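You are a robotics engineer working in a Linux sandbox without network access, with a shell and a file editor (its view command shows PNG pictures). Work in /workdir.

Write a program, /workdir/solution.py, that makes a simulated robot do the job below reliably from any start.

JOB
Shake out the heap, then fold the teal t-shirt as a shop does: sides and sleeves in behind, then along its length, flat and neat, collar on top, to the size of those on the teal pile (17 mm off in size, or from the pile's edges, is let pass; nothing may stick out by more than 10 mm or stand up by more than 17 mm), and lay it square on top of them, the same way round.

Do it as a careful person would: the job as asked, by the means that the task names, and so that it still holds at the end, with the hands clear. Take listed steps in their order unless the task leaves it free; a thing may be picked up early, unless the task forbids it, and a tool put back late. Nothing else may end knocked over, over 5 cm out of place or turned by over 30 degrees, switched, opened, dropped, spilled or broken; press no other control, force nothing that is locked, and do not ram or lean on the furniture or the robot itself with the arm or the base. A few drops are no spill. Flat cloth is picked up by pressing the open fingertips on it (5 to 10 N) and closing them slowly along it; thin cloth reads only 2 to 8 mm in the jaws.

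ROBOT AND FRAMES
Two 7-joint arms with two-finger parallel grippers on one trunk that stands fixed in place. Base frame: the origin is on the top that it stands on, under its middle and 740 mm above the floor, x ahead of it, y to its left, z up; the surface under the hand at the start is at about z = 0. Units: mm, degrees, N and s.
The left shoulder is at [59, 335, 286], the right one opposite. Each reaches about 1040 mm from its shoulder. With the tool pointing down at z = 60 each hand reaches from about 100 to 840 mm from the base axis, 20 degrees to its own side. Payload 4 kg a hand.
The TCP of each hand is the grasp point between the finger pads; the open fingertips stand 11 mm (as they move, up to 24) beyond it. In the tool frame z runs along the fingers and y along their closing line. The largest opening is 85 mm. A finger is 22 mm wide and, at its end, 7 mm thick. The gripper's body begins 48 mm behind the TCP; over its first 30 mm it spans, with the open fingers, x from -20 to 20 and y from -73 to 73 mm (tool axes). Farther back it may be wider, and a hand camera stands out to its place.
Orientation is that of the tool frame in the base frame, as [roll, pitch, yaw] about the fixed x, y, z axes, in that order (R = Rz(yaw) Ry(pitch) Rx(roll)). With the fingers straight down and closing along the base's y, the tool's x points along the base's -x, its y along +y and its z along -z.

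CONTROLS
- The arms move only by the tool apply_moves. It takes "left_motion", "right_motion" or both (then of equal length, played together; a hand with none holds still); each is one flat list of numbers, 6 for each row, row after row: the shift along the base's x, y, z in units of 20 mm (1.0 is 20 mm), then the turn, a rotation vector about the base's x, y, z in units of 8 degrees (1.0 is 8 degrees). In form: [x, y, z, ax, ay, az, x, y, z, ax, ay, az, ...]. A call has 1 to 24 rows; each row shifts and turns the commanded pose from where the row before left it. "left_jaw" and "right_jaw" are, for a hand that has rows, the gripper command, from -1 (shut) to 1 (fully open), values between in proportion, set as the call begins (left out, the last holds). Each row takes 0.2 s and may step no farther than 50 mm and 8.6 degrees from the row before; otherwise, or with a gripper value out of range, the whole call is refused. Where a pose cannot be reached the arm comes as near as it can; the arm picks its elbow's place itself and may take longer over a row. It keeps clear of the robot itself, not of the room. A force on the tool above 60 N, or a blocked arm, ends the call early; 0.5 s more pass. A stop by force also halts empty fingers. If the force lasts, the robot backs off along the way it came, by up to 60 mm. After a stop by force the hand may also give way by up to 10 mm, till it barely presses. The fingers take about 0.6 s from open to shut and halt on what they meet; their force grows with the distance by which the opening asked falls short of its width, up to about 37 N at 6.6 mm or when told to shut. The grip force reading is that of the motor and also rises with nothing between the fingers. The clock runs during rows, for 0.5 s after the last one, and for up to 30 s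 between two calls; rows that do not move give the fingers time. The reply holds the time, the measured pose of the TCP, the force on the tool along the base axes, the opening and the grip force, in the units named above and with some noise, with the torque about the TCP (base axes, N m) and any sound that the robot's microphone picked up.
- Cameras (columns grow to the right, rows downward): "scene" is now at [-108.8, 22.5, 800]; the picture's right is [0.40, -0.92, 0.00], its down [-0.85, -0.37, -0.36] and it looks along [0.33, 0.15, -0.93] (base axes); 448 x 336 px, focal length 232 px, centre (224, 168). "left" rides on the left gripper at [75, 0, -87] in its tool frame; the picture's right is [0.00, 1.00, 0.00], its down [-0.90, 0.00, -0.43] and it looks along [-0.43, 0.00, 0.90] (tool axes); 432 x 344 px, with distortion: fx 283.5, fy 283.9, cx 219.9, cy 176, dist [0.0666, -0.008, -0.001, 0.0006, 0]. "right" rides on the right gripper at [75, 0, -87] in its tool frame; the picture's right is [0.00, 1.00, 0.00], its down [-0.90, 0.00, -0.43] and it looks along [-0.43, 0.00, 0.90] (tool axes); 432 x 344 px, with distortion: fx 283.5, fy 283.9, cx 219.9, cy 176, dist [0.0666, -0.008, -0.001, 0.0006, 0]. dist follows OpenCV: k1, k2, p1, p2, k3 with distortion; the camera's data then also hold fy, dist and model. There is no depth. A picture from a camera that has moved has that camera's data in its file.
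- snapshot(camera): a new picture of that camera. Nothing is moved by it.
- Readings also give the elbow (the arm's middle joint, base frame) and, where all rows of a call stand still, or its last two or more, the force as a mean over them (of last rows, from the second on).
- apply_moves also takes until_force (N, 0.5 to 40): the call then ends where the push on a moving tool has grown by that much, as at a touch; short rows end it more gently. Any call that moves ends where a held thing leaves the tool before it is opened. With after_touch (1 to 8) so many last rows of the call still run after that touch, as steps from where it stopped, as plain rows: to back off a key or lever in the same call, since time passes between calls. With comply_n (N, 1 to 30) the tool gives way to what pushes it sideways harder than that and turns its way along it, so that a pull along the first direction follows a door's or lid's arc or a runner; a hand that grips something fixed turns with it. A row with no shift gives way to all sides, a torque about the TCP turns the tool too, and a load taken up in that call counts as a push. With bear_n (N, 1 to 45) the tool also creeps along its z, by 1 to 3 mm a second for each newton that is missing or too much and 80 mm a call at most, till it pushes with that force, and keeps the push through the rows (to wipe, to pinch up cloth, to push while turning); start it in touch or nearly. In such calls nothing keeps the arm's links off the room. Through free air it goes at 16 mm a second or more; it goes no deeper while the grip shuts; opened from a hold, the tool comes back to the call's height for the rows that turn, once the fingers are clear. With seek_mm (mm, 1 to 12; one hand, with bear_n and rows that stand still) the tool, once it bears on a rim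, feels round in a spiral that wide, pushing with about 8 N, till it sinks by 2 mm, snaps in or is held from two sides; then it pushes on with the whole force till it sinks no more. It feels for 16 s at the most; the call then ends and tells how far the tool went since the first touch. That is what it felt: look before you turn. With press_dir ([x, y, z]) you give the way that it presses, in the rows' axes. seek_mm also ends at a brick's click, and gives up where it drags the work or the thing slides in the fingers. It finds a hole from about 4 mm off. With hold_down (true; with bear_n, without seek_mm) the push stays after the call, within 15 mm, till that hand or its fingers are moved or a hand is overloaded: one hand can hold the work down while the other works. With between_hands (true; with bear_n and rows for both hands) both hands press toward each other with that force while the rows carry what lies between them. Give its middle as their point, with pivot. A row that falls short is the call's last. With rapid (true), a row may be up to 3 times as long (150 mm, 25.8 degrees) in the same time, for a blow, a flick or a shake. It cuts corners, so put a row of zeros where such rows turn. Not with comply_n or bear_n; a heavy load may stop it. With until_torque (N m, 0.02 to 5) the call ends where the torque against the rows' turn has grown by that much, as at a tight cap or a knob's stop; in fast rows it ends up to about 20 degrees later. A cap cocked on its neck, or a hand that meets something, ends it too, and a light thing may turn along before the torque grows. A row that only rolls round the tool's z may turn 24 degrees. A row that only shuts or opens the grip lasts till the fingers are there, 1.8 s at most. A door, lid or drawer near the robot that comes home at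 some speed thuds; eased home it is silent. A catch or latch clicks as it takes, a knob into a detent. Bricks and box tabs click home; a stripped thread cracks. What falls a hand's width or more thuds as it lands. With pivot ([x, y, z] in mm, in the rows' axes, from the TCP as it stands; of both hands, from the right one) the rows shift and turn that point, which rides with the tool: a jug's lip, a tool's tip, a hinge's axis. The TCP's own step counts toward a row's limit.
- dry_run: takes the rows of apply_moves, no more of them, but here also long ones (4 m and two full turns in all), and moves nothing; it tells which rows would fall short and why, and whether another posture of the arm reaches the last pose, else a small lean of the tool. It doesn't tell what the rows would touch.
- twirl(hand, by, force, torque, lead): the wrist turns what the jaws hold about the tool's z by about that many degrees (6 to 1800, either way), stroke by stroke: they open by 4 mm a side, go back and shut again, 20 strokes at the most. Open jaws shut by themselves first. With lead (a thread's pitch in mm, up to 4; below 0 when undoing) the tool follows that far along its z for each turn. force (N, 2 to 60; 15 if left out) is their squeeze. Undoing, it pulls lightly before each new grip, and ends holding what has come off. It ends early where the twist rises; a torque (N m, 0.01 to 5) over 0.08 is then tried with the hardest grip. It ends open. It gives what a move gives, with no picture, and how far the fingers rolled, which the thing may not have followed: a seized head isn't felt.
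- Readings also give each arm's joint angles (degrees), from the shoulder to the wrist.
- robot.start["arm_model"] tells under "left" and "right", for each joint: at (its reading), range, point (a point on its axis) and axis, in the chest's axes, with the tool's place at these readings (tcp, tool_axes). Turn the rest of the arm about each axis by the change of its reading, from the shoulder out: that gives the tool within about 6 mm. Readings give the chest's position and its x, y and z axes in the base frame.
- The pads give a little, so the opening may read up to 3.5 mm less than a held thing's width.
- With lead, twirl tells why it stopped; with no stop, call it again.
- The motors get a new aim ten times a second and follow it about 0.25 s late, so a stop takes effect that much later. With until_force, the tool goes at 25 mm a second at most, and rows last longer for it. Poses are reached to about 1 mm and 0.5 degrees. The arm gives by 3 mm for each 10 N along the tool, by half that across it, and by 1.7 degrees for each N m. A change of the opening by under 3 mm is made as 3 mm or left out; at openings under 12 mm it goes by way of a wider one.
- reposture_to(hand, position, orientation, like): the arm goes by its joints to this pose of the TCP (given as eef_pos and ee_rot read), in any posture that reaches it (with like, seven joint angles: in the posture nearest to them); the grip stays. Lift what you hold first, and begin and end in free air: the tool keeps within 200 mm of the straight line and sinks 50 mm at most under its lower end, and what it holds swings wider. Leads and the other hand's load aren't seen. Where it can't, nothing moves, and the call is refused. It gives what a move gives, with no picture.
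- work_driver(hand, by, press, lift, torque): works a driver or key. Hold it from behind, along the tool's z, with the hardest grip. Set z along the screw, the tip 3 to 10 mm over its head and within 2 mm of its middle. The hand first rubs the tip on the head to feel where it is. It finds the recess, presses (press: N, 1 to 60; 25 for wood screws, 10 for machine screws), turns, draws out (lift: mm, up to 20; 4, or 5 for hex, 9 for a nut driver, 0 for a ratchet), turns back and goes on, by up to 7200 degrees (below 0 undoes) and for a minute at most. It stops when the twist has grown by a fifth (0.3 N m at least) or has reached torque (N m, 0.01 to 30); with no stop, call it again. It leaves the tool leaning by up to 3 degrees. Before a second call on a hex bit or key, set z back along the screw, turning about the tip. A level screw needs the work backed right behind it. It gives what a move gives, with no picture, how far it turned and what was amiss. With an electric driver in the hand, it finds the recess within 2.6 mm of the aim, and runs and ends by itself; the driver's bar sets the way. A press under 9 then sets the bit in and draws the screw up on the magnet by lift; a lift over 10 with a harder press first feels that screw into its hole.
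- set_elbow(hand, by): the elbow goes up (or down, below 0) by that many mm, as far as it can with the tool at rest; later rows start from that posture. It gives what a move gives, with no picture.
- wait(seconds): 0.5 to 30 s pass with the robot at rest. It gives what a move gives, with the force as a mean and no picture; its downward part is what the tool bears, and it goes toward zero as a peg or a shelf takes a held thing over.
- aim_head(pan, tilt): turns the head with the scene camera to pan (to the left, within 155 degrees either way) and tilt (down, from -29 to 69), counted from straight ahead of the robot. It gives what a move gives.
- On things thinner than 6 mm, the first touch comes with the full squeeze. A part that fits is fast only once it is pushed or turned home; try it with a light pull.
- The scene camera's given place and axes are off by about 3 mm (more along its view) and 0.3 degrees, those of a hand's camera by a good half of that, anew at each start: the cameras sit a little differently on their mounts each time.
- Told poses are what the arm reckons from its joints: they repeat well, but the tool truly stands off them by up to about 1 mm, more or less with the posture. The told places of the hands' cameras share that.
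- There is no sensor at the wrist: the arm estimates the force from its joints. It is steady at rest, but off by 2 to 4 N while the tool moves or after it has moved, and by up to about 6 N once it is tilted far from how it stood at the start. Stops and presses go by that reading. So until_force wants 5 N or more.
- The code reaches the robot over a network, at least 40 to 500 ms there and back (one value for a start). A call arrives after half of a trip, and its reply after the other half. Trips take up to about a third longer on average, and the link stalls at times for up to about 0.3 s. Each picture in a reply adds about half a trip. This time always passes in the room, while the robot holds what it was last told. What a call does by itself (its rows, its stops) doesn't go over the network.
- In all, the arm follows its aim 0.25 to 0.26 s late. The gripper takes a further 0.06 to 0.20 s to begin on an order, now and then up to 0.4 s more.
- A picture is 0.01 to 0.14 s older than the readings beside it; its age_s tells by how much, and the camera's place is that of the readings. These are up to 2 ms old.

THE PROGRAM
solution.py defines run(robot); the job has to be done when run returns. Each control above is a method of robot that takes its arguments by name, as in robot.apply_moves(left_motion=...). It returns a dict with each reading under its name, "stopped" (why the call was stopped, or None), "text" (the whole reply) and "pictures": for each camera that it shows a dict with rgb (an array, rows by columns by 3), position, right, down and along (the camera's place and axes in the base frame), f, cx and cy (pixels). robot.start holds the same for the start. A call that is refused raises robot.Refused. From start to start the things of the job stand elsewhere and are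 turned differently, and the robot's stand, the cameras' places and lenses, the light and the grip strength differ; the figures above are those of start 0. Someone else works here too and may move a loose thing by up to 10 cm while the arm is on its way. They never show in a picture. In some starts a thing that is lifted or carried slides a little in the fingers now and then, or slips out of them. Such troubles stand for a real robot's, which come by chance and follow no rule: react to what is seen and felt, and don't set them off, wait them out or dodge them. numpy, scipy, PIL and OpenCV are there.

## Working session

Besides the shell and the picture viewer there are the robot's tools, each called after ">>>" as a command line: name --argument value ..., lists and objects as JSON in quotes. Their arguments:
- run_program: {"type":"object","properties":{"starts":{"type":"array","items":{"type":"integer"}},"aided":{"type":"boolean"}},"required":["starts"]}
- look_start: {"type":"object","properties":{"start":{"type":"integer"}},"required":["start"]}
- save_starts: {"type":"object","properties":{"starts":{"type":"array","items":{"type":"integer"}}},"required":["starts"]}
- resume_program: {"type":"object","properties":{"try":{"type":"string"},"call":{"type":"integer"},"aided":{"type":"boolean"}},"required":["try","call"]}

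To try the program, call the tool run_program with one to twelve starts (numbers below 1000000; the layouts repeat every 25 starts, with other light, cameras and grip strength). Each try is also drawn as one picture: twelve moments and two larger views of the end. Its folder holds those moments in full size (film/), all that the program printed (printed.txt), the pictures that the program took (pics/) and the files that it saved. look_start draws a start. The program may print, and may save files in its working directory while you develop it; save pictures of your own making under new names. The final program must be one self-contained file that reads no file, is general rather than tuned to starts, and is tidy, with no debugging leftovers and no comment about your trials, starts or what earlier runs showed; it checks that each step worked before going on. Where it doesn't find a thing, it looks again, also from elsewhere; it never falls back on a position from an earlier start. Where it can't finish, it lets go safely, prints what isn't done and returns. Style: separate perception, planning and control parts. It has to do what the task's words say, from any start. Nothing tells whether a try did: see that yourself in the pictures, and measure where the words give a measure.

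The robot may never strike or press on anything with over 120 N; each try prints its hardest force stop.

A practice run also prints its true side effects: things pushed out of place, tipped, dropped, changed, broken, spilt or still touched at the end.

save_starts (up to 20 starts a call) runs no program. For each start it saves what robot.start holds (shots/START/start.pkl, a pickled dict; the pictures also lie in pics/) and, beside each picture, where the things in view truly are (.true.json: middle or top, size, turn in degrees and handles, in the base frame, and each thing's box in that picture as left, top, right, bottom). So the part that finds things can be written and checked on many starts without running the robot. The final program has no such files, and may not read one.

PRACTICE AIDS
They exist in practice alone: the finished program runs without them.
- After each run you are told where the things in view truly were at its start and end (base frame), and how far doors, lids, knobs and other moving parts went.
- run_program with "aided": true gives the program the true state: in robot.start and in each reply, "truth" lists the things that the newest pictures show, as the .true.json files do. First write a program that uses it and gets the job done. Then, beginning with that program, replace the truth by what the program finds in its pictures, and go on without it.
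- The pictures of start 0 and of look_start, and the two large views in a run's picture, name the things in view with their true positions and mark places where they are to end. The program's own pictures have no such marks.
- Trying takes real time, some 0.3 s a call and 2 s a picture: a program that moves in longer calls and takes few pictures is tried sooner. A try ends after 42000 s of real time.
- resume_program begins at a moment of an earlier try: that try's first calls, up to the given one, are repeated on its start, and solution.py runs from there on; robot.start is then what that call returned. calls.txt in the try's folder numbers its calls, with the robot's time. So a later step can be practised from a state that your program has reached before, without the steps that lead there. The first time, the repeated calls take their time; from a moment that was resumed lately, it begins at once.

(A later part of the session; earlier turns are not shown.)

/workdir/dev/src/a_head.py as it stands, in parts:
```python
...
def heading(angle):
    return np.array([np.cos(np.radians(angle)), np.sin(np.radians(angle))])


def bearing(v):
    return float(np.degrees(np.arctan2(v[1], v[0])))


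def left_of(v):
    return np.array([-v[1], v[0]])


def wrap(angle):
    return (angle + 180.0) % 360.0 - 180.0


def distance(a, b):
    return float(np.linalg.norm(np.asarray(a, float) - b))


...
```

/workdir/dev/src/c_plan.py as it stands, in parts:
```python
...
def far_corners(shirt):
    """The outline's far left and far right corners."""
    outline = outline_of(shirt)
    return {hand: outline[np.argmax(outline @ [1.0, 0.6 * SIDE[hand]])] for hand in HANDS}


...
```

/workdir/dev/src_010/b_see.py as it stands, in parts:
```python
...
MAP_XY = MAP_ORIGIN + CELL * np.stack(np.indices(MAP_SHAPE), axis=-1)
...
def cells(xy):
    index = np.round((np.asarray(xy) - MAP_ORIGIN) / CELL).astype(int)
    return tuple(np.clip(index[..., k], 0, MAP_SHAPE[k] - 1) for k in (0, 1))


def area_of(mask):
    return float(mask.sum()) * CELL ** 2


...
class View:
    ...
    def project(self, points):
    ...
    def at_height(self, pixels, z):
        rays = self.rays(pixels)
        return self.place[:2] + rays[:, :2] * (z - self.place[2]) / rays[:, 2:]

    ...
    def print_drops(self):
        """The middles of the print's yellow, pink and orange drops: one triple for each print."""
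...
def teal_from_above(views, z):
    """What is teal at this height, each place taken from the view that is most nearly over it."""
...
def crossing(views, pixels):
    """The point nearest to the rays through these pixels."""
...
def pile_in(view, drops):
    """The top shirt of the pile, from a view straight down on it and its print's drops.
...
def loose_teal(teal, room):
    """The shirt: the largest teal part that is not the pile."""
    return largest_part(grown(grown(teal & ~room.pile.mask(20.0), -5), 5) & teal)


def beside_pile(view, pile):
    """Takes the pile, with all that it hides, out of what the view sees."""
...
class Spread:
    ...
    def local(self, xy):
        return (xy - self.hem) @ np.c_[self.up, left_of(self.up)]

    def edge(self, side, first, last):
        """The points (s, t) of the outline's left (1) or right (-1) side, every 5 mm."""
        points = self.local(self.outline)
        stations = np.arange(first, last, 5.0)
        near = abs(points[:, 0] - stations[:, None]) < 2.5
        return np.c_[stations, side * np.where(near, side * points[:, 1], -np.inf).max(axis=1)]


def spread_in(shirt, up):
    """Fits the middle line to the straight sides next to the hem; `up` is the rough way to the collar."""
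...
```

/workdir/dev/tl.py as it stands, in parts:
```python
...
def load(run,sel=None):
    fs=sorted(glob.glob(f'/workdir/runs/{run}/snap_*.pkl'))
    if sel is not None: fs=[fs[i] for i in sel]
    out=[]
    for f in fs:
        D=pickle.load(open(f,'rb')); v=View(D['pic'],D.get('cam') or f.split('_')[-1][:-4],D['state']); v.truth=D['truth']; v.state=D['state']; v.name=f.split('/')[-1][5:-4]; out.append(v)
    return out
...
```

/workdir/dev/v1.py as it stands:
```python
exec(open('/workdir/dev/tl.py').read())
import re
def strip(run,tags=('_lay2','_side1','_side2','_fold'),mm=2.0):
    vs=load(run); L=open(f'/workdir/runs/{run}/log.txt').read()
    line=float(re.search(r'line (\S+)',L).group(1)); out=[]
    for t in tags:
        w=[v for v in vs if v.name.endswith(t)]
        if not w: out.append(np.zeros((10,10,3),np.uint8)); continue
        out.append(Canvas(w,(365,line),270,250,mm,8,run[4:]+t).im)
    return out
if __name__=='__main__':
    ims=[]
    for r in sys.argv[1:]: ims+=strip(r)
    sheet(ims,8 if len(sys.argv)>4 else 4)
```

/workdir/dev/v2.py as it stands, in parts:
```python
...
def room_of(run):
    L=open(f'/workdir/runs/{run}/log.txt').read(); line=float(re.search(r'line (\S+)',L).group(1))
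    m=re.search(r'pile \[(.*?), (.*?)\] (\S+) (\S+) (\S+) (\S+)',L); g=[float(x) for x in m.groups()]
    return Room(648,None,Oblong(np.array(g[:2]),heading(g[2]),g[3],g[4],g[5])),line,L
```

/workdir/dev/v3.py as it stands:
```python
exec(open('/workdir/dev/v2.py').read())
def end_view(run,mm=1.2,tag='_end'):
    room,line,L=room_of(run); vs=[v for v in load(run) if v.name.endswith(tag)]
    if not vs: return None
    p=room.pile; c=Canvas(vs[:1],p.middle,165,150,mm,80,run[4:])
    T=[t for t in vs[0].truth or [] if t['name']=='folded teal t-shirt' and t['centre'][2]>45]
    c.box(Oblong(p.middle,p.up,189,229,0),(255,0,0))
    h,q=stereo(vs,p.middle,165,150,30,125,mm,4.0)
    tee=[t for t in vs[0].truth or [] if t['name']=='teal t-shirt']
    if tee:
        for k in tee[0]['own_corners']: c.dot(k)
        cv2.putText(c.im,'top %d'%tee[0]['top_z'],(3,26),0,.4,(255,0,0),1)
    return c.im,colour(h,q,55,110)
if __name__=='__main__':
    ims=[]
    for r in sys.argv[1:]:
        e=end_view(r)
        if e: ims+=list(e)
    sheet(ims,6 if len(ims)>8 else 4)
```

```bash
cd /workdir; python3 - <<'E'
import pickle,glob
f=sorted(glob.glob('runs/014_start3/snap_*.pkl'))
print([x.split('/')[-1] for x in f])
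D=pickle.load(open(f[-1],'rb'))
for t in D['truth']: print(t)
E
ls runs/014_start3; tail -5 runs/014_start3/printed.txt
```

```text
['snap_000_left.pkl', 'snap_001_right.pkl', 'snap_002_left.pkl', 'snap_003_right.pkl', 'snap_004_left.pkl', 'snap_005_left.pkl', 'snap_006_right_heap.pkl', 'snap_007_right_heap.pkl', 'snap_008_right_heap.pkl', 'snap_009_right_heap.pkl', 'snap_010_left_lay1.pkl', 'snap_011_right_lay1.pkl', 'snap_012_left_lay2.pkl', 'snap_013_right_lay2.pkl', 'snap_014_left_side1.pkl', 'snap_015_right_side1.pkl', 'snap_016_left_side2.pkl', 'snap_017_right_side2.pkl', 'snap_018_left_fold.pkl', 'snap_019_right_fold.pkl', 'snap_020_left_end.pkl', 'snap_021_left_end.pkl', 'snap_022_left_end.pkl', 'snap_023_left_end.pkl', 'snap_024_left_pat.pkl', 'snap_025_left_pat.pkl', 'snap_026_left_pat.pkl', 'snap_027_left_pat.pkl']
{'name': 'teal t-shirt', 'centre': [251.0, 589.0, 76.0], 'corners': [[167.0, 485.0, 77.0], [396.0, 527.0, 65.0], [349.0, 700.0, 60.0], [156.0, 670.0, 78.0]], 'top_z': 98.0, 'own_corners': [[326.0, 675.0, 65.0], [296.0, 557.0, 64.0], [302.0, 529.0, 69.0], [284.0, 636.0, 73.0]], 'lies_open': 0.3, 'neck': [379.0, 578.0, 64.0]}
{'name': 'folded teal t-shirt', 'centre': [267.0, 587.0, 52.0], 'size': [189.0, 229.0, 21.0], 'yaw': -86.0, 'tilt': 0, 'foot_top_z': [42.0, 62.0]}
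{'name': 'folded teal t-shirt', 'centre': [280.0, 590.0, 31.0], 'size': [189.0, 229.0, 21.0], 'yaw': -84.0, 'tilt': 0, 'foot_top_z': [18.0, 43.0]}
{'name': 'folded teal t-shirt', 'centre': [273.0, 593.0, 10.0], 'size': [189.0, 229.0, 21.0], 'yaw': -87.0, 'tilt': 0, 'foot_top_z': [-2.0, 22.0]}
{'name': 'leaflet', 'centre': [537.0, -570.0, 133.0], 'size': [420.0, 193.0, 265.0], 'yaw': -90.0, 'tilt': 0, 'foot_top_z': [0.0, 265.0]}
{'name': 'wooden caddy', 'centre': [228.0, -625.0, 35.0], 'size': [304.0, 295.0, 70.0], 'yaw': -90.0, 'tilt': 0, 'foot_top_z': [0.0, 70.0]}
{'name': 'sanding block', 'centre': [107.0, -425.0, 18.0], 'size': [25.0, 51.0, 36.0], 'yaw': -90.0, 'tilt': 0, 'foot_top_z': [0.0, 36.0]}
calls.txt
film
film.png
log.txt
pics
printed.txt
snap_000_left.pkl
snap_001_right.pkl
snap_002_left.pkl
snap_003_right.pkl
snap_004_left.pkl
snap_005_left.pkl
snap_006_right_heap.pkl
snap_007_right_heap.pkl
snap_008_right_heap.pkl
snap_009_right_heap.pkl
snap_010_left_lay1.pkl
snap_011_right_lay1.pkl
snap_012_left_lay2.pkl
snap_013_right_lay2.pkl
snap_014_left_side1.pkl
snap_015_right_side1.pkl
snap_016_left_side2.pkl
snap_017_right_side2.pkl
snap_018_left_fold.pkl
snap_019_right_fold.pkl
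snap_020_left_end.pkl
snap_021_left_end.pkl
snap_022_left_end.pkl
snap_023_left_end.pkl
snap_024_left_pat.pkl
snap_025_left_pat.pkl
snap_026_left_pat.pkl
snap_027_left_pat.pkl
solution.py
done
```

```bash
cd /workdir; sed -i 's/e=end_view(r)$/e=end_view(r,tag=os.environ.get("TAG","_end"))/' dev/v3.py; sed -i '1a import os' dev/v3.py; cat dev/v2.py | head -20; TAG=_pat python3 dev/v3.py 014_start1 014_start2 014_start3 014_start5 014_start7 014_start10 014_start12 014_start14 014_start13
```

```text
exec(open('/workdir/dev/tl.py').read())
import re
def room_of(run):
    L=open(f'/workdir/runs/{run}/log.txt').read(); line=float(re.search(r'line (\S+)',L).group(1))
    m=re.search(r'pile \[(.*?), (.*?)\] (\S+) (\S+) (\S+) (\S+)',L); g=[float(x) for x in m.groups()]
    return Room(648,None,Oblong(np.array(g[:2]),heading(g[2]),g[3],g[4],g[5])),line,L
```

View /tmp/m.png

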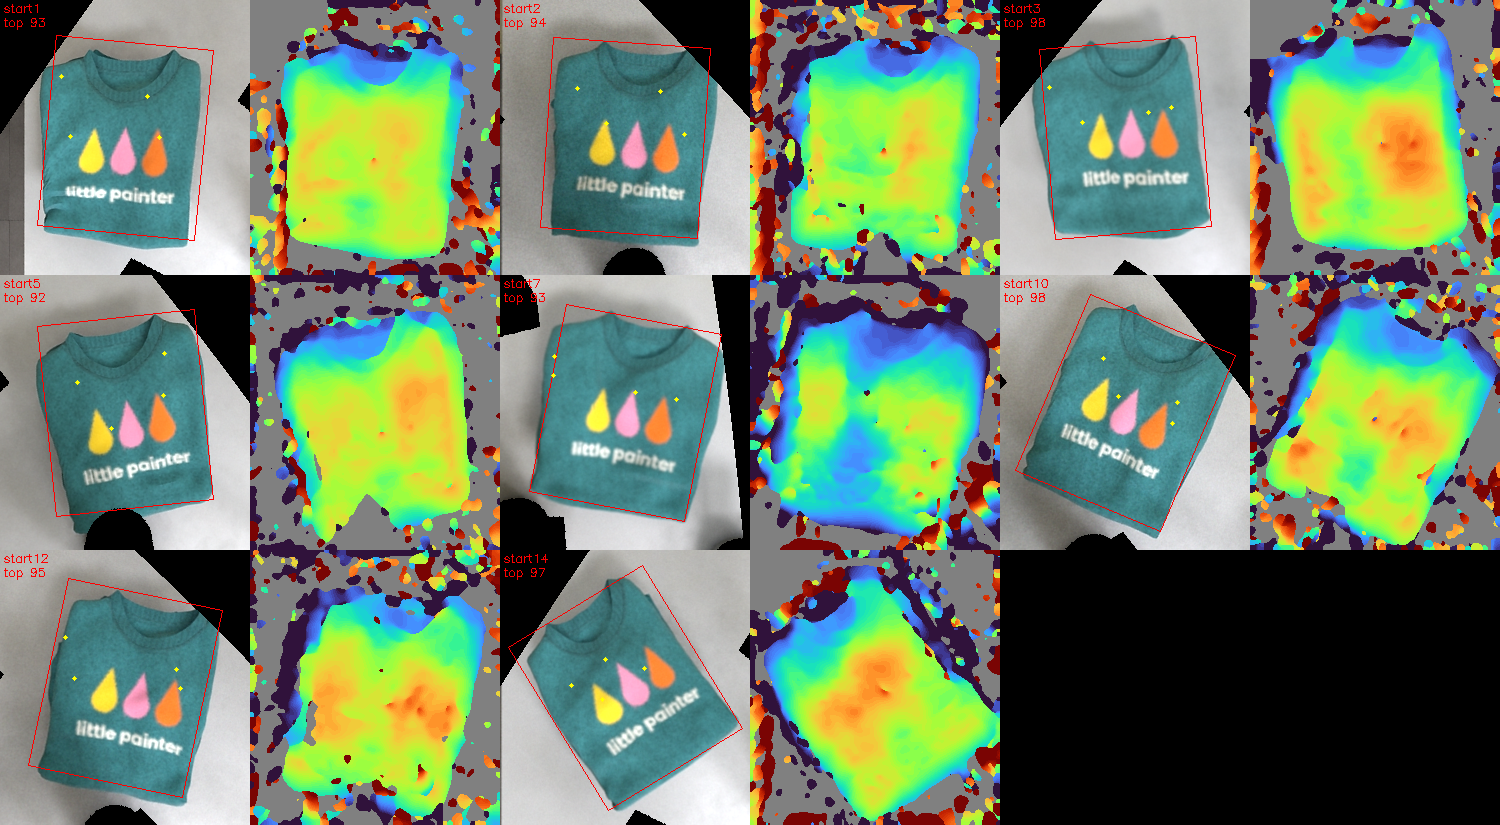

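```bash
cd /workdir; for s in 6 13; do echo == $s; grep -n "transfer" runs/014_start$s/log.txt | cut -c1-200; awk '/^transfer/{f=1} f' runs/014_start$s/log.txt | grep -v snap | head -32 | cut -c1-260; done; for s in 1 2 3 5; do tail -1 runs/014_start$s/calls.txt | cut -c1-100; done
```

```text
== 6
128:transfer 0.0 [388.4, 148.0, 20.0, 269.9, -0.0, -3.0] [388.3, 17.2, 22.1, -90.1, 0.0, 21.0]
transfer 0.0 [388.4, 148.0, 20.0, 269.9, -0.0, -3.0] [388.3, 17.2, 22.1, -90.1, 0.0, 21.0]
[111] t=242.1 r=8 L[388, 148, 220] F[-1, 2, 0] w56.3 q[75, 65, -89] | R[388, 18, 222] F[0, 0, 1] w56.0 q[31, -5, 67]
[112] t=245.7 r=7 L[389, 148, 220] F[1, 0, -2] w56.3 q[26, 0, -114] | R[388, 17, 222] F[0, 0, 1] w56.0 q[31, -5, 67]
[113] t=246.8 r=3 L[388, 148, 110] F[0, 2, 0] w56.3 q[26, 0, -112] | R[388, 17, 112] F[0, 0, 1] w56.0 q[28, -10, 75]
[114] t=248.2 r=17 L[388, 148, 30] F[0, 1, 3] w56.3 q[26, 0, -110] | R[388, 18, 32] F[0, 0, 2] w56.0 q[24, -16, 81]
[115] t=249.0 r=25 L[388, 148, 26] F[-2, 2, 15] w57.7 q[26, 0, -109] | R[388, 18, 28] F[-1, -1, 12] w56.7 q[23, -16, 81]
[116] t=249.8 r=31 L[388, 148, 26] F[-2, 1, 12] w57.7 q[25, 0, -109] | R[388, 18, 28] F[-1, -1, 12] w56.7 q[23, -16, 81]
[117] t=252.0 r=72 L[390, 146, 31] F[1, 2, 19] w7.7 q[26, 0, -110] | R[388, 20, 32] F[-2, 0, 19] w6.3 q[23, -17, 81]
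[118] t=256.9 r=149 L[246, 331, 313] F[1, 1, 0] w7.3 q[28, 21, -104] | R[259, 200, 313] F[0, -1, 0] w5.9 q[58, -9, 32]
[119] t=258.6 r=51 L[254, 515, 313] F[0, -2, -2] w7.3 q[26, 61, -68] | R[280, 384, 312] F[-1, 0, -1] w5.6 q[69, -6, 28]
[120] t=260.6 r=60 L[261, 672, 313] F[2, -3, -1] w7.3 q[-8, 72, -22] | R[298, 541, 313] F[-1, 1, -2] w5.6 q[70, -8, 33]
[121] t=262.3 r=55 L[261, 672, 313] F[2, -2, -2] w7.3 q[-21, 50, -32] | R[298, 541, 313] F[-1, 1, -1] w5.6 q[70, -8, 33]
[122] t=267.1 r=179 L[17, 601, 104] F[1, -1, 2] w7.3 q[-63, 46, 25] | R[54, 471, 105] F[0, 2, 1] w5.6 q[75, -20, 30]
[123] t=269.2 r=78 L[17, 603, 105] F[0, 0, 0] w33.9 q[-62, 46, 24] | R[54, 471, 104] F[0, 1, 2] w33.6 q[75, -20, 30]
[124] t=271.0 r=44 L[74, 619, 275] F[-1, 1, -1] w33.9 q[-35, 51, -20] | R[111, 488, 274] F[0, 0, 1] w33.6 q[70, -22, 31]
[125] t=272.6 r=12 L[74, 619, 275] F[-1, 1, -1] w33.9 q[-35, 51, -20] | R[134, 388, 285] F[0, 1, 1] w33.6 q[62, -21, 25]   ! ['right hand out of reach, approached as far as the arm can: row 3 (row 3: the arm would meet the other arm; short by 104.0 mm and 13.0
[126] t=274.4 r=3 L[90, 538, 295] F[1, 0, -1] w85.0 q[-19, 40, 19] | R[134, 389, 285] F[0, 1, 2] w33.6 q[62, -21, 25]
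[128] t=276.6 r=4 L[181, 477, 300] F[-19, 22, 3] w85.0 q[-32, -6, -30] | R[159, 382, 284] F[19, -22, -3] w33.6 q[56, -24, 29]
[130] t=279.0 r=4 L[191, 575, 313] F[0, 2, 0] w85.0 q[-39, 12, -9] | R[134, 389, 285] F[0, 0, 2] w33.6 q[62, -21, 25]
[132] t=280.9 r=3 L[252, 531, 322] F[1, 1, 0] w85.0 q[-28, 0, -15] | R[134, 389, 285] F[-1, 0, 2] w33.6 q[62, -21, 25]
[134] t=282.2 r=2 L[252, 531, 322] F[1, 1, 0] w85.0 q[-28, 0, -15] | R[136, 383, 286] F[0, 1, 2] w33.6 q[62, -21, 24]   ! ['right hand out of reach, approached as far as the arm can: row 2 (row 2: the arm would meet the other arm; short by 98.0 mm and 13.0 deg
[135] t=283.9 r=4 L[252, 531, 322] F[1, 1, 0] w85.0 q[-28, 0, -15] | R[135, 383, 286] F[1, 0, 1] w33.6 q[70, -2, 33]
[136] t=286.8 r=6 L[37, 585, 254] F[2, 1, -2] w44.8 q[-11, 68, 54] | R[136, 383, 286] F[1, 0, 1] w33.6 q[70, -2, 33]
[137] t=288.9 r=6 L[37, 585, 186] F[2, 2, 1] w44.4 q[-26, 75, 89] | R[136, 383, 286] F[1, 0, 1] w33.6 q[70, -2, 33]   ! ['left hand out of reach, approached as far as the arm can: row 3 (row 3: the arm would meet the other arm; short by 32.0 mm and 0.0 degrees
[138] t=289.8 r=3 L[37, 585, 186] F[2, 2, 1] w44.4 q[-26, 75, 89] | R[136, 383, 286] F[1, 0, 1] w33.6 q[70, -2, 33]   ! ['left hand out of reach, approached as far as the arm can: row 1 (row 1: the arm would meet the other arm; short by 36.0 mm and 0.0 degrees
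[139] t=290.6 r=4 L[40, 573, 182] F[2, 3, 1] w44.8 q[-17, 80, 83] | R[136, 383, 286] F[1, 0, 1] w33.6 q[70, -2, 33]   ! ['left hand out of reach, approached as far as the arm can: row 1 (row 1: the arm would meet the other arm; short by 7.0 mm and 2.0 degrees)
[140] t=291.5 r=3 L[50, 579, 168] F[0, 0, 0] w44.4 q[-24, 75, 90] | R[136, 383, 286] F[1, 0, 1] w33.6 q[70, -2, 33]   ! ['left hand out of reach, approached as far as the arm can: row 1 (row 1: the arm would meet the other arm; short by 24.0 mm and 1.0 degrees
[141] t=292.4 r=3 L[52, 580, 167] F[-1, 1, 1] w44.4 q[-24, 75, 90] | R[136, 383, 286] F[1, 0, 1] w33.6 q[70, -2, 33]   ! ['left hand out of reach, approached as far as the arm can: row 1 (row 1: the arm would meet the other arm; short by 42.0 mm and 1.0 degree
[142] t=293.2 r=3 L[52, 580, 167] F[-1, 1, 1] w44.4 q[-24, 75, 90] | R[136, 383, 286] F[1, 0, 1] w33.6 q[70, -2, 33]   ! ['left hand out of reach, approached as far as the arm can: row 1 (row 1: the arm would meet the other arm; short by 34.0 mm and 1.0 degree
[143] t=294.0 r=2 L[52, 580, 167] F[-1, 1, 1] w44.4 q[-24, 75, 90] | R[136, 383, 286] F[1, 1, 1] w33.6 q[70, -2, 33]   ! ['left hand out of reach, approached as far as the arm can: row 1 (row 1: the arm would meet the other arm; short by 39.0 mm and 1.0 degree
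[144] t=294.8 r=2 L[52, 580, 167] F[-1, 1, 1] w44.4 q[-24, 75, 90] | R[136, 383, 286] F[1, 1, 1] w33.6 q[70, -2, 33]   ! ['left hand out of reach, approached as far as the arm can: row 1 (row 1: the arm would meet the other arm; short by 43.0 mm and 1.0 degree
[145] t=297.3 r=6 L[195, 536, 136] F[2, 0, 0] w44.8 q[-23, 38, 54] | R[136, 383, 286] F[1, 0, 1] w33.6 q[70, -2, 33]   ! ['left hand out of reach, approached as far as the arm can: row 5 (row 5: the arm would meet the other arm; short by 23.0 mm and 0.0 degree
== 13
127:transfer 0.0 [383.6, 145.4, 21.2, 271.7, 0.1, -3.0] [387.6, 14.1, 23.2, -88.3, -0.6, 21.0]
transfer 0.0 [383.6, 145.4, 21.2, 271.7, 0.1, -3.0] [387.6, 14.1, 23.2, -88.3, -0.6, 21.0]
[110] t=234.5 r=7 L[384, 145, 222] F[1, 0, 0] w50.3 q[77, 66, -92] | R[388, 14, 223] F[3, -2, 3] w49.9 q[31, -5, 69]
[111] t=238.1 r=7 L[384, 146, 221] F[0, 0, -1] w50.3 q[28, 1, -117] | R[388, 14, 223] F[3, -2, 3] w49.9 q[31, -5, 69]
[112] t=239.2 r=3 L[383, 145, 111] F[0, 0, 0] w50.3 q[27, 0, -114] | R[388, 14, 114] F[2, -3, 2] w49.9 q[29, -8, 79]
[113] t=240.3 r=13 L[382, 145, 31] F[0, 0, 2] w50.3 q[27, 0, -112] | R[388, 15, 32] F[2, -4, 5] w50.3 q[24, -15, 86]
[114] t=241.1 r=24 L[383, 145, 27] F[-2, 1, 16] w51.1 q[26, 0, -112] | R[388, 15, 31] F[2, -2, 5] w50.3 q[24, -15, 86]
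[115] t=241.8 r=22 L[383, 145, 28] F[-1, 0, 12] w50.7 q[26, 0, -112] | R[388, 15, 31] F[2, -4, 6] w50.3 q[23, -15, 86]
[116] t=248.0 r=263 L[384, 144, 31] F[-1, 0, 16] w9.0 q[26, 0, -112] | R[388, 15, 34] F[3, -2, 9] w8.2 q[23, -15, 86]
[117] t=252.8 r=164 L[238, 323, 312] F[0, -1, -1] w8.2 q[29, 19, -109] | R[256, 194, 316] F[2, 0, 1] w7.0 q[58, -9, 33]
[118] t=255.1 r=74 L[242, 506, 311] F[1, -2, -1] w8.2 q[28, 56, -80] | R[275, 377, 312] F[2, 0, 2] w7.0 q[68, -7, 32]
[119] t=257.4 r=69 L[244, 662, 309] F[1, -2, 0] w8.2 q[60, 102, -71] | R[290, 535, 309] F[2, -1, 2] w7.0 q[73, -4, 33]
[120] t=259.1 r=44 L[245, 663, 309] F[1, 0, -1] w8.2 q[73, 126, -57] | R[291, 535, 309] F[2, -1, 2] w7.0 q[73, -4, 33]
[121] t=263.9 r=154 L[60, 598, 152] F[1, 0, -1] w8.2 q[47, 136, -27] | R[112, 472, 155] F[2, -2, 3] w6.6 q[75, -15, 31]   ! ['right hand out of reach, approached as far as the arm can: row 13 (row 13: the arm would meet the other arm; short by 8.0 mm and 1.0 d
[122] t=264.6 r=32 L[44, 592, 137] F[3, -1, 0] w8.2 q[45, 138, -26] | R[110, 472, 154] F[2, 0, 1] w6.6 q[75, -15, 31]   ! ['right hand out of reach, approached as far as the arm can: row 1 (row 1: the arm would meet the other arm; short by 23.0 mm and 4.0 degr
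Traceback (most recent call last):
  File "solution.py", line 1128, in run
    try: main(robot)
         ~~~~^^^^^^^
  File "solution.py", line 1173, in main
    job.lay_on_pile(o)
    ~~~~~~~~~~~~~~~^^^
  File "solution.py", line 1089, in lay_on_pile
    self.carry({hand: way[1:] for hand, way in laying.items()}, step=25)
    ~~~~~~~~~~^^^^^^^^^^^^^^^^^^^^^^^^^^^^^^^^^^^^^^^^^^^^^^^^^^^^^^^^^^
  File "solution.py", line 960, in carry
    self.arms.go(ways_through(wanted, self.room), **options)
    ~~~~~~~~~~~~^^^^^^^^^^^^^^^^^^^^^^^^^^^^^^^^^^^^^^^^^^^^
  File "solution.py", line 811, in go
    raise Setback(trouble)
<run_path>.Setback: out of reach

175 408.6 s snapshot
158 357.4 s snapshot
149 356.5 s snapshot
182 478.1 s snapshot
```

```bash
cd /workdir; cp -r dev/src dev/src_014; cat > /tmp/t1.py <<'E'
exec(open('/workdir/dev/v2.py').read())
def multi(views,near):
    sights=[(v,d) for v in views for d in v.print_drops() if distance(v.at_height(d[1:2],55.)[0],near)<40]
    vs=[v for v,d in sights]
    P=np.array([crossing(vs,[d[k] for v,d in sights]) for k in range(3)])
    return P,len(vs),max(abs(v.project(P)-d).max() for v,d in sights)
for run in sorted(glob.glob('/workdir/runs/01[34]_start*')):
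    run=run.split('/')[-1]
    fs=sorted(glob.glob(f'/workdir/runs/{run}/snap_*.pkl'))
    sel=[i for i,f in enumerate(fs) if f.endswith(('left.pkl','right.pkl')) and i<8]
    vs=load(run,sel); room,line,L=room_of(run); p=room.pile
    T=[t for v in vs for t in v.truth or [] if t['name']=='folded teal t-shirt' and t['centre'][2]>45]
    if not T: continue
    T=T[0]; up=heading(T['yaw']+90); c=np.array(T['centre'][:2])
    P,n,res=multi(vs,p.middle); o=pile_in(vs[4],P)
    loc=lambda q:(q-c)@np.c_[up,left_of(up)]
    print(run,'old %.0f %.0f %.0f'%(p.top,p.width,p.length),loc(p.middle),'| new',n,'%.1f: %.0f %.0f %.0f'%(res,o.top,o.width,o.length),loc(o.middle),'%.1f'%wrap(bearing(o.up)-bearing(up)),'print',loc(P[1,:2]))
E
python3 /tmp/t1.py
```

```text
013_start0 old 50 182 222 [-2.   0.6] | new 3 0.4: 50 182 222 [-1.6  0.1] 0.6 print [-25.8   2.6]
013_start1 old 54 178 220 [-2.5 -1.2] | new 3 0.1: 54 178 220 [-2.5 -1.2] 1.5 print [-26.3   0.5]
013_start11 old 56 180 220 [ 0.8 -1.8] | new 4 1.6: 55 180 220 [ 0.7 -1.7] 1.3 print [-24.6   1.6]
013_start13 old 53 180 220 [-2.6  1.1] | new 3 0.4: 54 182 222 [-0.9  1.1] 0.1 print [-26.4   2.7]
013_start2 old 48 182 224 [-1.1 -1.8] | new 4 0.9: 54 180 222 [-1.6 -1.8] 0.3 print [-25.3   1.2]
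013_start3 old 54 178 218 [-1.2 -2.5] | new 3 0.3: 54 179 219 [-1.  -2.5] 1.6 print [-25.2  -0.9]
013_start4 old 55 180 220 [0.5 0.5] | new 4 0.7: 55 180 220 [0.1 0.4] 1.2 print [-23.9   2.4]
013_start5 old 56 178 220 [0.1 1.5] | new 3 0.7: 56 179 220 [0.1 1.6] 1.0 print [-24.2   2.8]
013_start6 old 51 180 220 [-4.   1.2] | new 3 0.6: 50 182 224 [-3.5  2.1] 0.8 print [-27.8   3. ]
013_start7 old 45 186 226 [ 0.4 -1.5] | new 4 1.6: 52 181 220 [ 0.  -1.7] 0.3 print [-23.9   2.9]
013_start8 old 54 178 219 [-3.4  2.5] | new 3 0.5: 54 179 218 [-3.8  2.6] 1.8 print [-27.    4.2]
013_start9 old 54 177 218 [-4.8  1.4] | new 3 0.4: 55 178 217 [-4.8  1.8] 0.6 print [-27.6   3.5]
014_start0 old 50 182 223 [-2.2  0.3] | new 4 1.0: 55 179 220 [-2.1 -0.2] 0.7 print [-24.6   2.3]
014_start1 old 55 178 218 [-3.  -1.1] | new 3 0.2: 55 178 218 [-2.9 -1.2] 1.5 print [-25.9   0.6]
014_start10 old 58 180 219 [-1.7  1.6] | new 3 0.5: 59 178 218 [-1.6  1.9] 0.5 print [-25.1   3.4]
014_start12 old 52 181 222 [-4.8 -1.6] | new 3 1.0: 53 180 222 [-4.7 -1.4] 1.5 print [-28.2  -1.1]
014_start13 old 55 180 220 [-2.7  1.3] | new 3 0.4: 55 181 222 [-1.2  1.1] 0.7 print [-26.5   2.7]
014_start14 old 54 178 218 [-2.  -0.6] | new 3 0.3: 54 178 218 [-1.9 -0.6] 0.8 print [-25.2   1.3]
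014_start2 old 48 183 225 [-1.4 -1.7] | new 4 0.8: 53 180 222 [-2.3 -2. ] 0.9 print [-25.5   1.1]
014_start3 old 55 178 217 [-1.6 -2.8] | new 3 0.3: 55 178 218 [-1.2 -2.9] 1.5 print [-25.2  -0.9]
014_start4 old 53 182 222 [ 0.3 -0.2] | new 4 0.8: 56 180 220 [-0.2  0.2] 1.2 print [-23.7   2.5]
014_start5 old 56 179 220 [0.5 1.1] | new 3 0.7: 56 179 220 [0.5 1.9] 0.8 print [-24.    2.8]
014_start6 old 53 179 220 [-4.1  1.3] | new 3 0.3: 52 180 222 [-2.6  1.7] 0.3 print [-27.1   3.1]
014_start7 old 44 186 226 [ 0.4 -2.5] | new 4 1.7: 52 181 222 [-0.1 -1.4] 0.1 print [-23.8   2.7]
```

```bash
cd /workdir; cat > /tmp/t2.py <<'E'
exec(open('/workdir/dev/v2.py').read())
for run in sorted(glob.glob('/workdir/runs/01[34]_start*')):
    run=run.split('/')[-1]
    fs=sorted(glob.glob(f'/workdir/runs/{run}/snap_*.pkl')); room,line,L=room_of(run); out=[run]
    for tag in ('lay1','lay2'):
        sel=[i for i,f in enumerate(fs) if f.endswith(tag+'.pkl')]
        if not sel: continue
        vs=load(run,sel); teal,_=teal_from_above([beside_pile(v,room.pile) for v in vs],4.); sh=loose_teal(teal,room)
        pr=sum(len(v.print_drops()) for v in vs)
        c=far_corners(sh); s='%s A%.0f hem %.0f/%.0f p%d'%(tag,area_of(sh)/1000,distance(*c.values()),bearing(c['left']-c['right'])-90,pr)
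        if tag=='lay2':
            try:
                f=spread_in(sh,(-1,0)); l=left_of(f.up)
                m=sh[cells(MAP_XY-2*((MAP_XY-f.hem)@l)[...,None]*l)]
                o=f.local(f.outline); hem=o[(abs(o[:,1])<f.half-30)&(o[:,0]<60),0]
                sl=[ (sd*f.edge(sd,f.length-150,f.length-50)[:,1]).max() for sd in (1,-1)]
                s+=' L%.0f h%.0f skew%.0f sym%.3f fill%.3f hemrange %.0f %.0f sleeves %.0f %.0f x%.0f'%(f.length,f.half,wrap(bearing(f.up)-180),(m&sh).sum()/sh.sum(),area_of(sh)/(2*f.half*f.length),hem.min(),hem.max(),*sl,f.hem[0])
            except Setback as e: s+=str(e)
        out.append(s)
    print(*out)
E
python3 /tmp/t2.py; python3 dev/v1.py 014_start2 014_start7 014_start12 014_start14
```

```text
013_start0 lay1 A83 hem 289/6 p2 lay2 A128 hem 296/-1 p0 L408 h157 skew-2 sym0.974 fill0.996 hemrange -2 13 sleeves 201 183 x574
013_start1 lay1 A83 hem 293/3 p1 lay2 A134 hem 281/1 p0 L410 h159 skew1 sym0.981 fill1.024 hemrange -11 2 sleeves 197 213 x570
013_start11 lay1 A79 hem 297/7 p1 lay2 A130 hem 292/-5 p0 L412 h157 skew-1 sym0.972 fill1.004 hemrange -11 4 sleeves 202 189 x567
013_start13 lay1 A85 hem 268/2 p2 lay2 A134 hem 288/-0 p0 L425 h157 skew-3 sym0.979 fill0.998 hemrange -2 9 sleeves 195 186 x588
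013_start2 lay1 A81 hem 298/5 p1 lay2 A133 hem 292/3 p0 L415 h157 skew-1 sym0.976 fill1.021 hemrange -9 4 sleeves 194 213 x575
013_start3 lay1 A83 hem 282/-1 p1 lay2 A129 hem 286/5 p0 L409 h159 skew1 sym0.976 fill0.996 hemrange -14 11 sleeves 189 190 x577
013_start4 lay1 A78 hem 303/2 p1 lay2 A133 hem 291/-1 p0 L414 h159 skew1 sym0.973 fill1.008 hemrange -9 3 sleeves 185 205 x571
013_start5 lay1 A83 hem 286/1 p1 lay2 A134 hem 286/-1 p0 L419 h159 skew-2 sym0.974 fill1.005 hemrange -7 3 sleeves 208 190 x583
013_start6 lay1 A91 hem 301/1 p2 lay2 A134 hem 304/2 p0 L416 h160 skew1 sym0.970 fill1.008 hemrange -5 2 sleeves 192 209 x572
013_start7 lay1 A84 hem 296/2 p1 lay2 A131 hem 295/4 p0 L404 h160 skew1 sym0.979 fill1.013 hemrange -11 8 sleeves 202 198 x565
013_start8 lay1 A82 hem 292/0 p1 lay2 A135 hem 298/0 p0 L426 h158 skew1 sym0.974 fill1.004 hemrange -1 7 sleeves 193 210 x584
013_start9 lay1 A84 hem 283/-2 p1 lay2 A133 hem 283/3 p0 L404 h161 skew1 sym0.982 fill1.023 hemrange -14 5 sleeves 197 209 x569
014_start0 lay1 A84 hem 290/2 p2 lay2 A132 hem 279/-1 p0 L432 h156 skew1 sym0.979 fill0.984 hemrange -3 3 sleeves 187 200 x586
014_start1 lay1 A83 hem 295/4 p2 lay2 A137 hem 291/-0 p0 L430 h158 skew-1 sym0.978 fill1.008 hemrange -9 2 sleeves 192 193 x578
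014_start10 lay1 A86 hem 303/5 p1 lay2 A140 hem 307/-1 p0 L429 h160 skew0 sym0.979 fill1.019 hemrange -1 6 sleeves 196 212 x576
014_start12 lay1 A91 hem 288/2 p2 lay2 A134 hem 270/-1 p0 L435 h156 skew-1 sym0.976 fill0.991 hemrange -4 4 sleeves 183 196 x580
014_start13 lay1 A86 hem 289/1 p1 lay2 A135 hem 277/-1 p0 L435 h156 skew2 sym0.967 fill0.992 hemrange -6 5 sleeves 179 206 x583
014_start14 lay1 A85 hem 290/3 p1 lay2 A135 hem 298/-0 p0 L429 h157 skew-2 sym0.976 fill1.000 hemrange -2 7 sleeves 192 195 x575
014_start2 lay1 A80 hem 284/2 p1 lay2 A136 hem 285/0 p0 L426 h159 skew-1 sym0.977 fill1.007 hemrange -2 6 sleeves 191 208 x576
014_start3 lay1 A85 hem 279/1 p1 lay2 A137 hem 287/2 p0 L432 h158 skew-1 sym0.968 fill1.004 hemrange -7 5 sleeves 186 209 x586
014_start4 lay1 A51 hem 245/-19 p2 lay2 A60 hem 247/-1 p1 L313 h108 skew-25 sym0.883 fill0.892 hemrange -24 49 sleeves 106 106 x581
014_start5 lay1 A84 hem 294/3 p1 lay2 A138 hem 296/0 p0 L430 h159 skew-1 sym0.982 fill1.012 hemrange -2 8 sleeves 195 211 x582
014_start6 lay1 A85 hem 293/2 p1 lay2 A134 hem 282/-2 p0 L431 h156 skew-1 sym0.981 fill0.996 hemrange -2 3 sleeves 182 192 x579
014_start7 lay1 A82 hem 296/1 p1 lay2 A137 hem 294/-0 p0 L432 h158 skew-1 sym0.981 fill1.007 hemrange -4 1 sleeves 199 187 x581
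```

View /tmp/m.png

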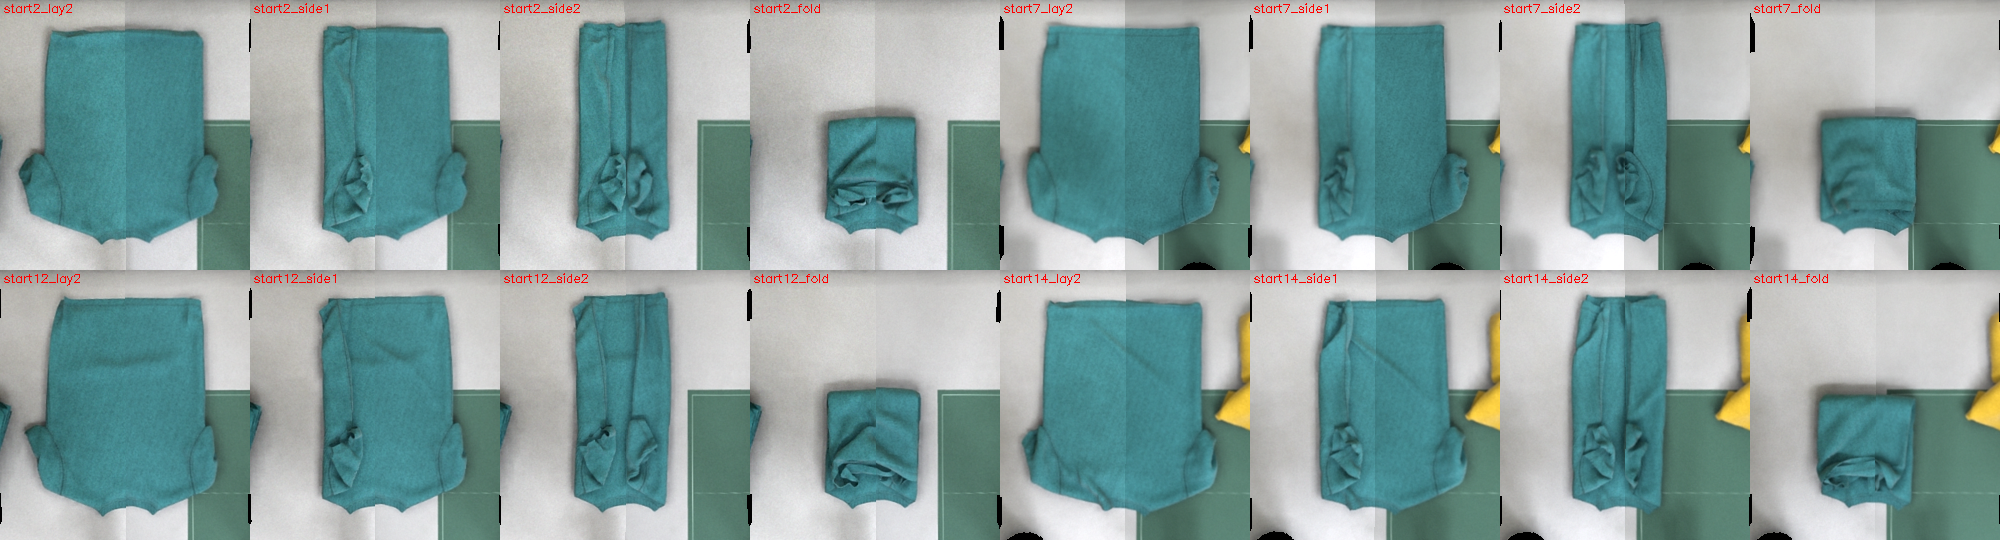

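```bash
cd /workdir; cat dev/v6.py; python3 dev/v6.py 014_start2 014_start4 014_start12 014_start7
```

```text
exec(open('/workdir/dev/v2.py').read())
ims=[]
for run in sys.argv[1:]:
    room,line,L=room_of(run); vs=load(run)
    w=[v for v in vs if v.name.endswith('_heap')]; t=[t for t in w[0].truth if t['name']=='teal t-shirt'][0]
    c=Canvas(w,t['centre'],150,150,1.1,5,run)
    for k in t['own_corners'][2:]: c.dot(k,(255,255,0))
    for k in t['own_corners'][:2]: c.dot(k,(0,0,255))
    rows=[l for l in L.split('\n') if re.match(r'\[\d+\] t=',l) and re.search(r'w[0-9]\.\d',l)]
    for m in re.findall(r'[LR]\[(-?\d+), (-?\d+)',rows[0]): c.dot([float(x) for x in m],(255,0,0),3)
    print(run,[re.findall(r'w\d+\.\d',r) for r in rows[:3]],[int(y) for y in re.findall(r'[LR]\[-?\d+, (-?\d+)',rows[2])]@np.array([1,-1]), end=' ')
    print([re.findall(r'w\d+\.\d',r) for r in rows[5:10:3]])
    ims.append(c.im); w=[v for v in vs if v.name.endswith('_lay1')]; c=Canvas(w,(365,line),270,270,2,5)
    t=[t for t in w[0].truth if t['name']=='teal t-shirt'][0]
    for k in t['own_corners'][2:]: c.dot(k,(255,255,0))
    for k in t['own_corners'][:2]: c.dot(k,(0,0,255))
    ims.append(c.im)
sheet(ims,6)
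014_start2 [['w6.5', 'w5.2'], ['w6.0', 'w4.5'], ['w6.5', 'w4.5']] 372 [['w3.5', 'w3.5'], ['w3.2', 'w3.2']]
014_start4 [['w5.3', 'w5.3'], ['w4.1', 'w4.8'], ['w3.6', 'w4.8']] 302 [['w3.2', 'w3.6'], ['w2.4', 'w3.2']]
014_start12 [['w7.7', 'w5.3'], ['w7.3', 'w4.8'], ['w7.3', 'w4.8']] 384 [['w4.0', 'w4.8'], ['w2.4', 'w4.8']]
014_start7 [['w6.9', 'w4.8'], ['w6.4', 'w4.3'], ['w6.4', 'w4.8']] 379 [['w4.3', 'w4.3'], ['w4.1', 'w4.1']]
```

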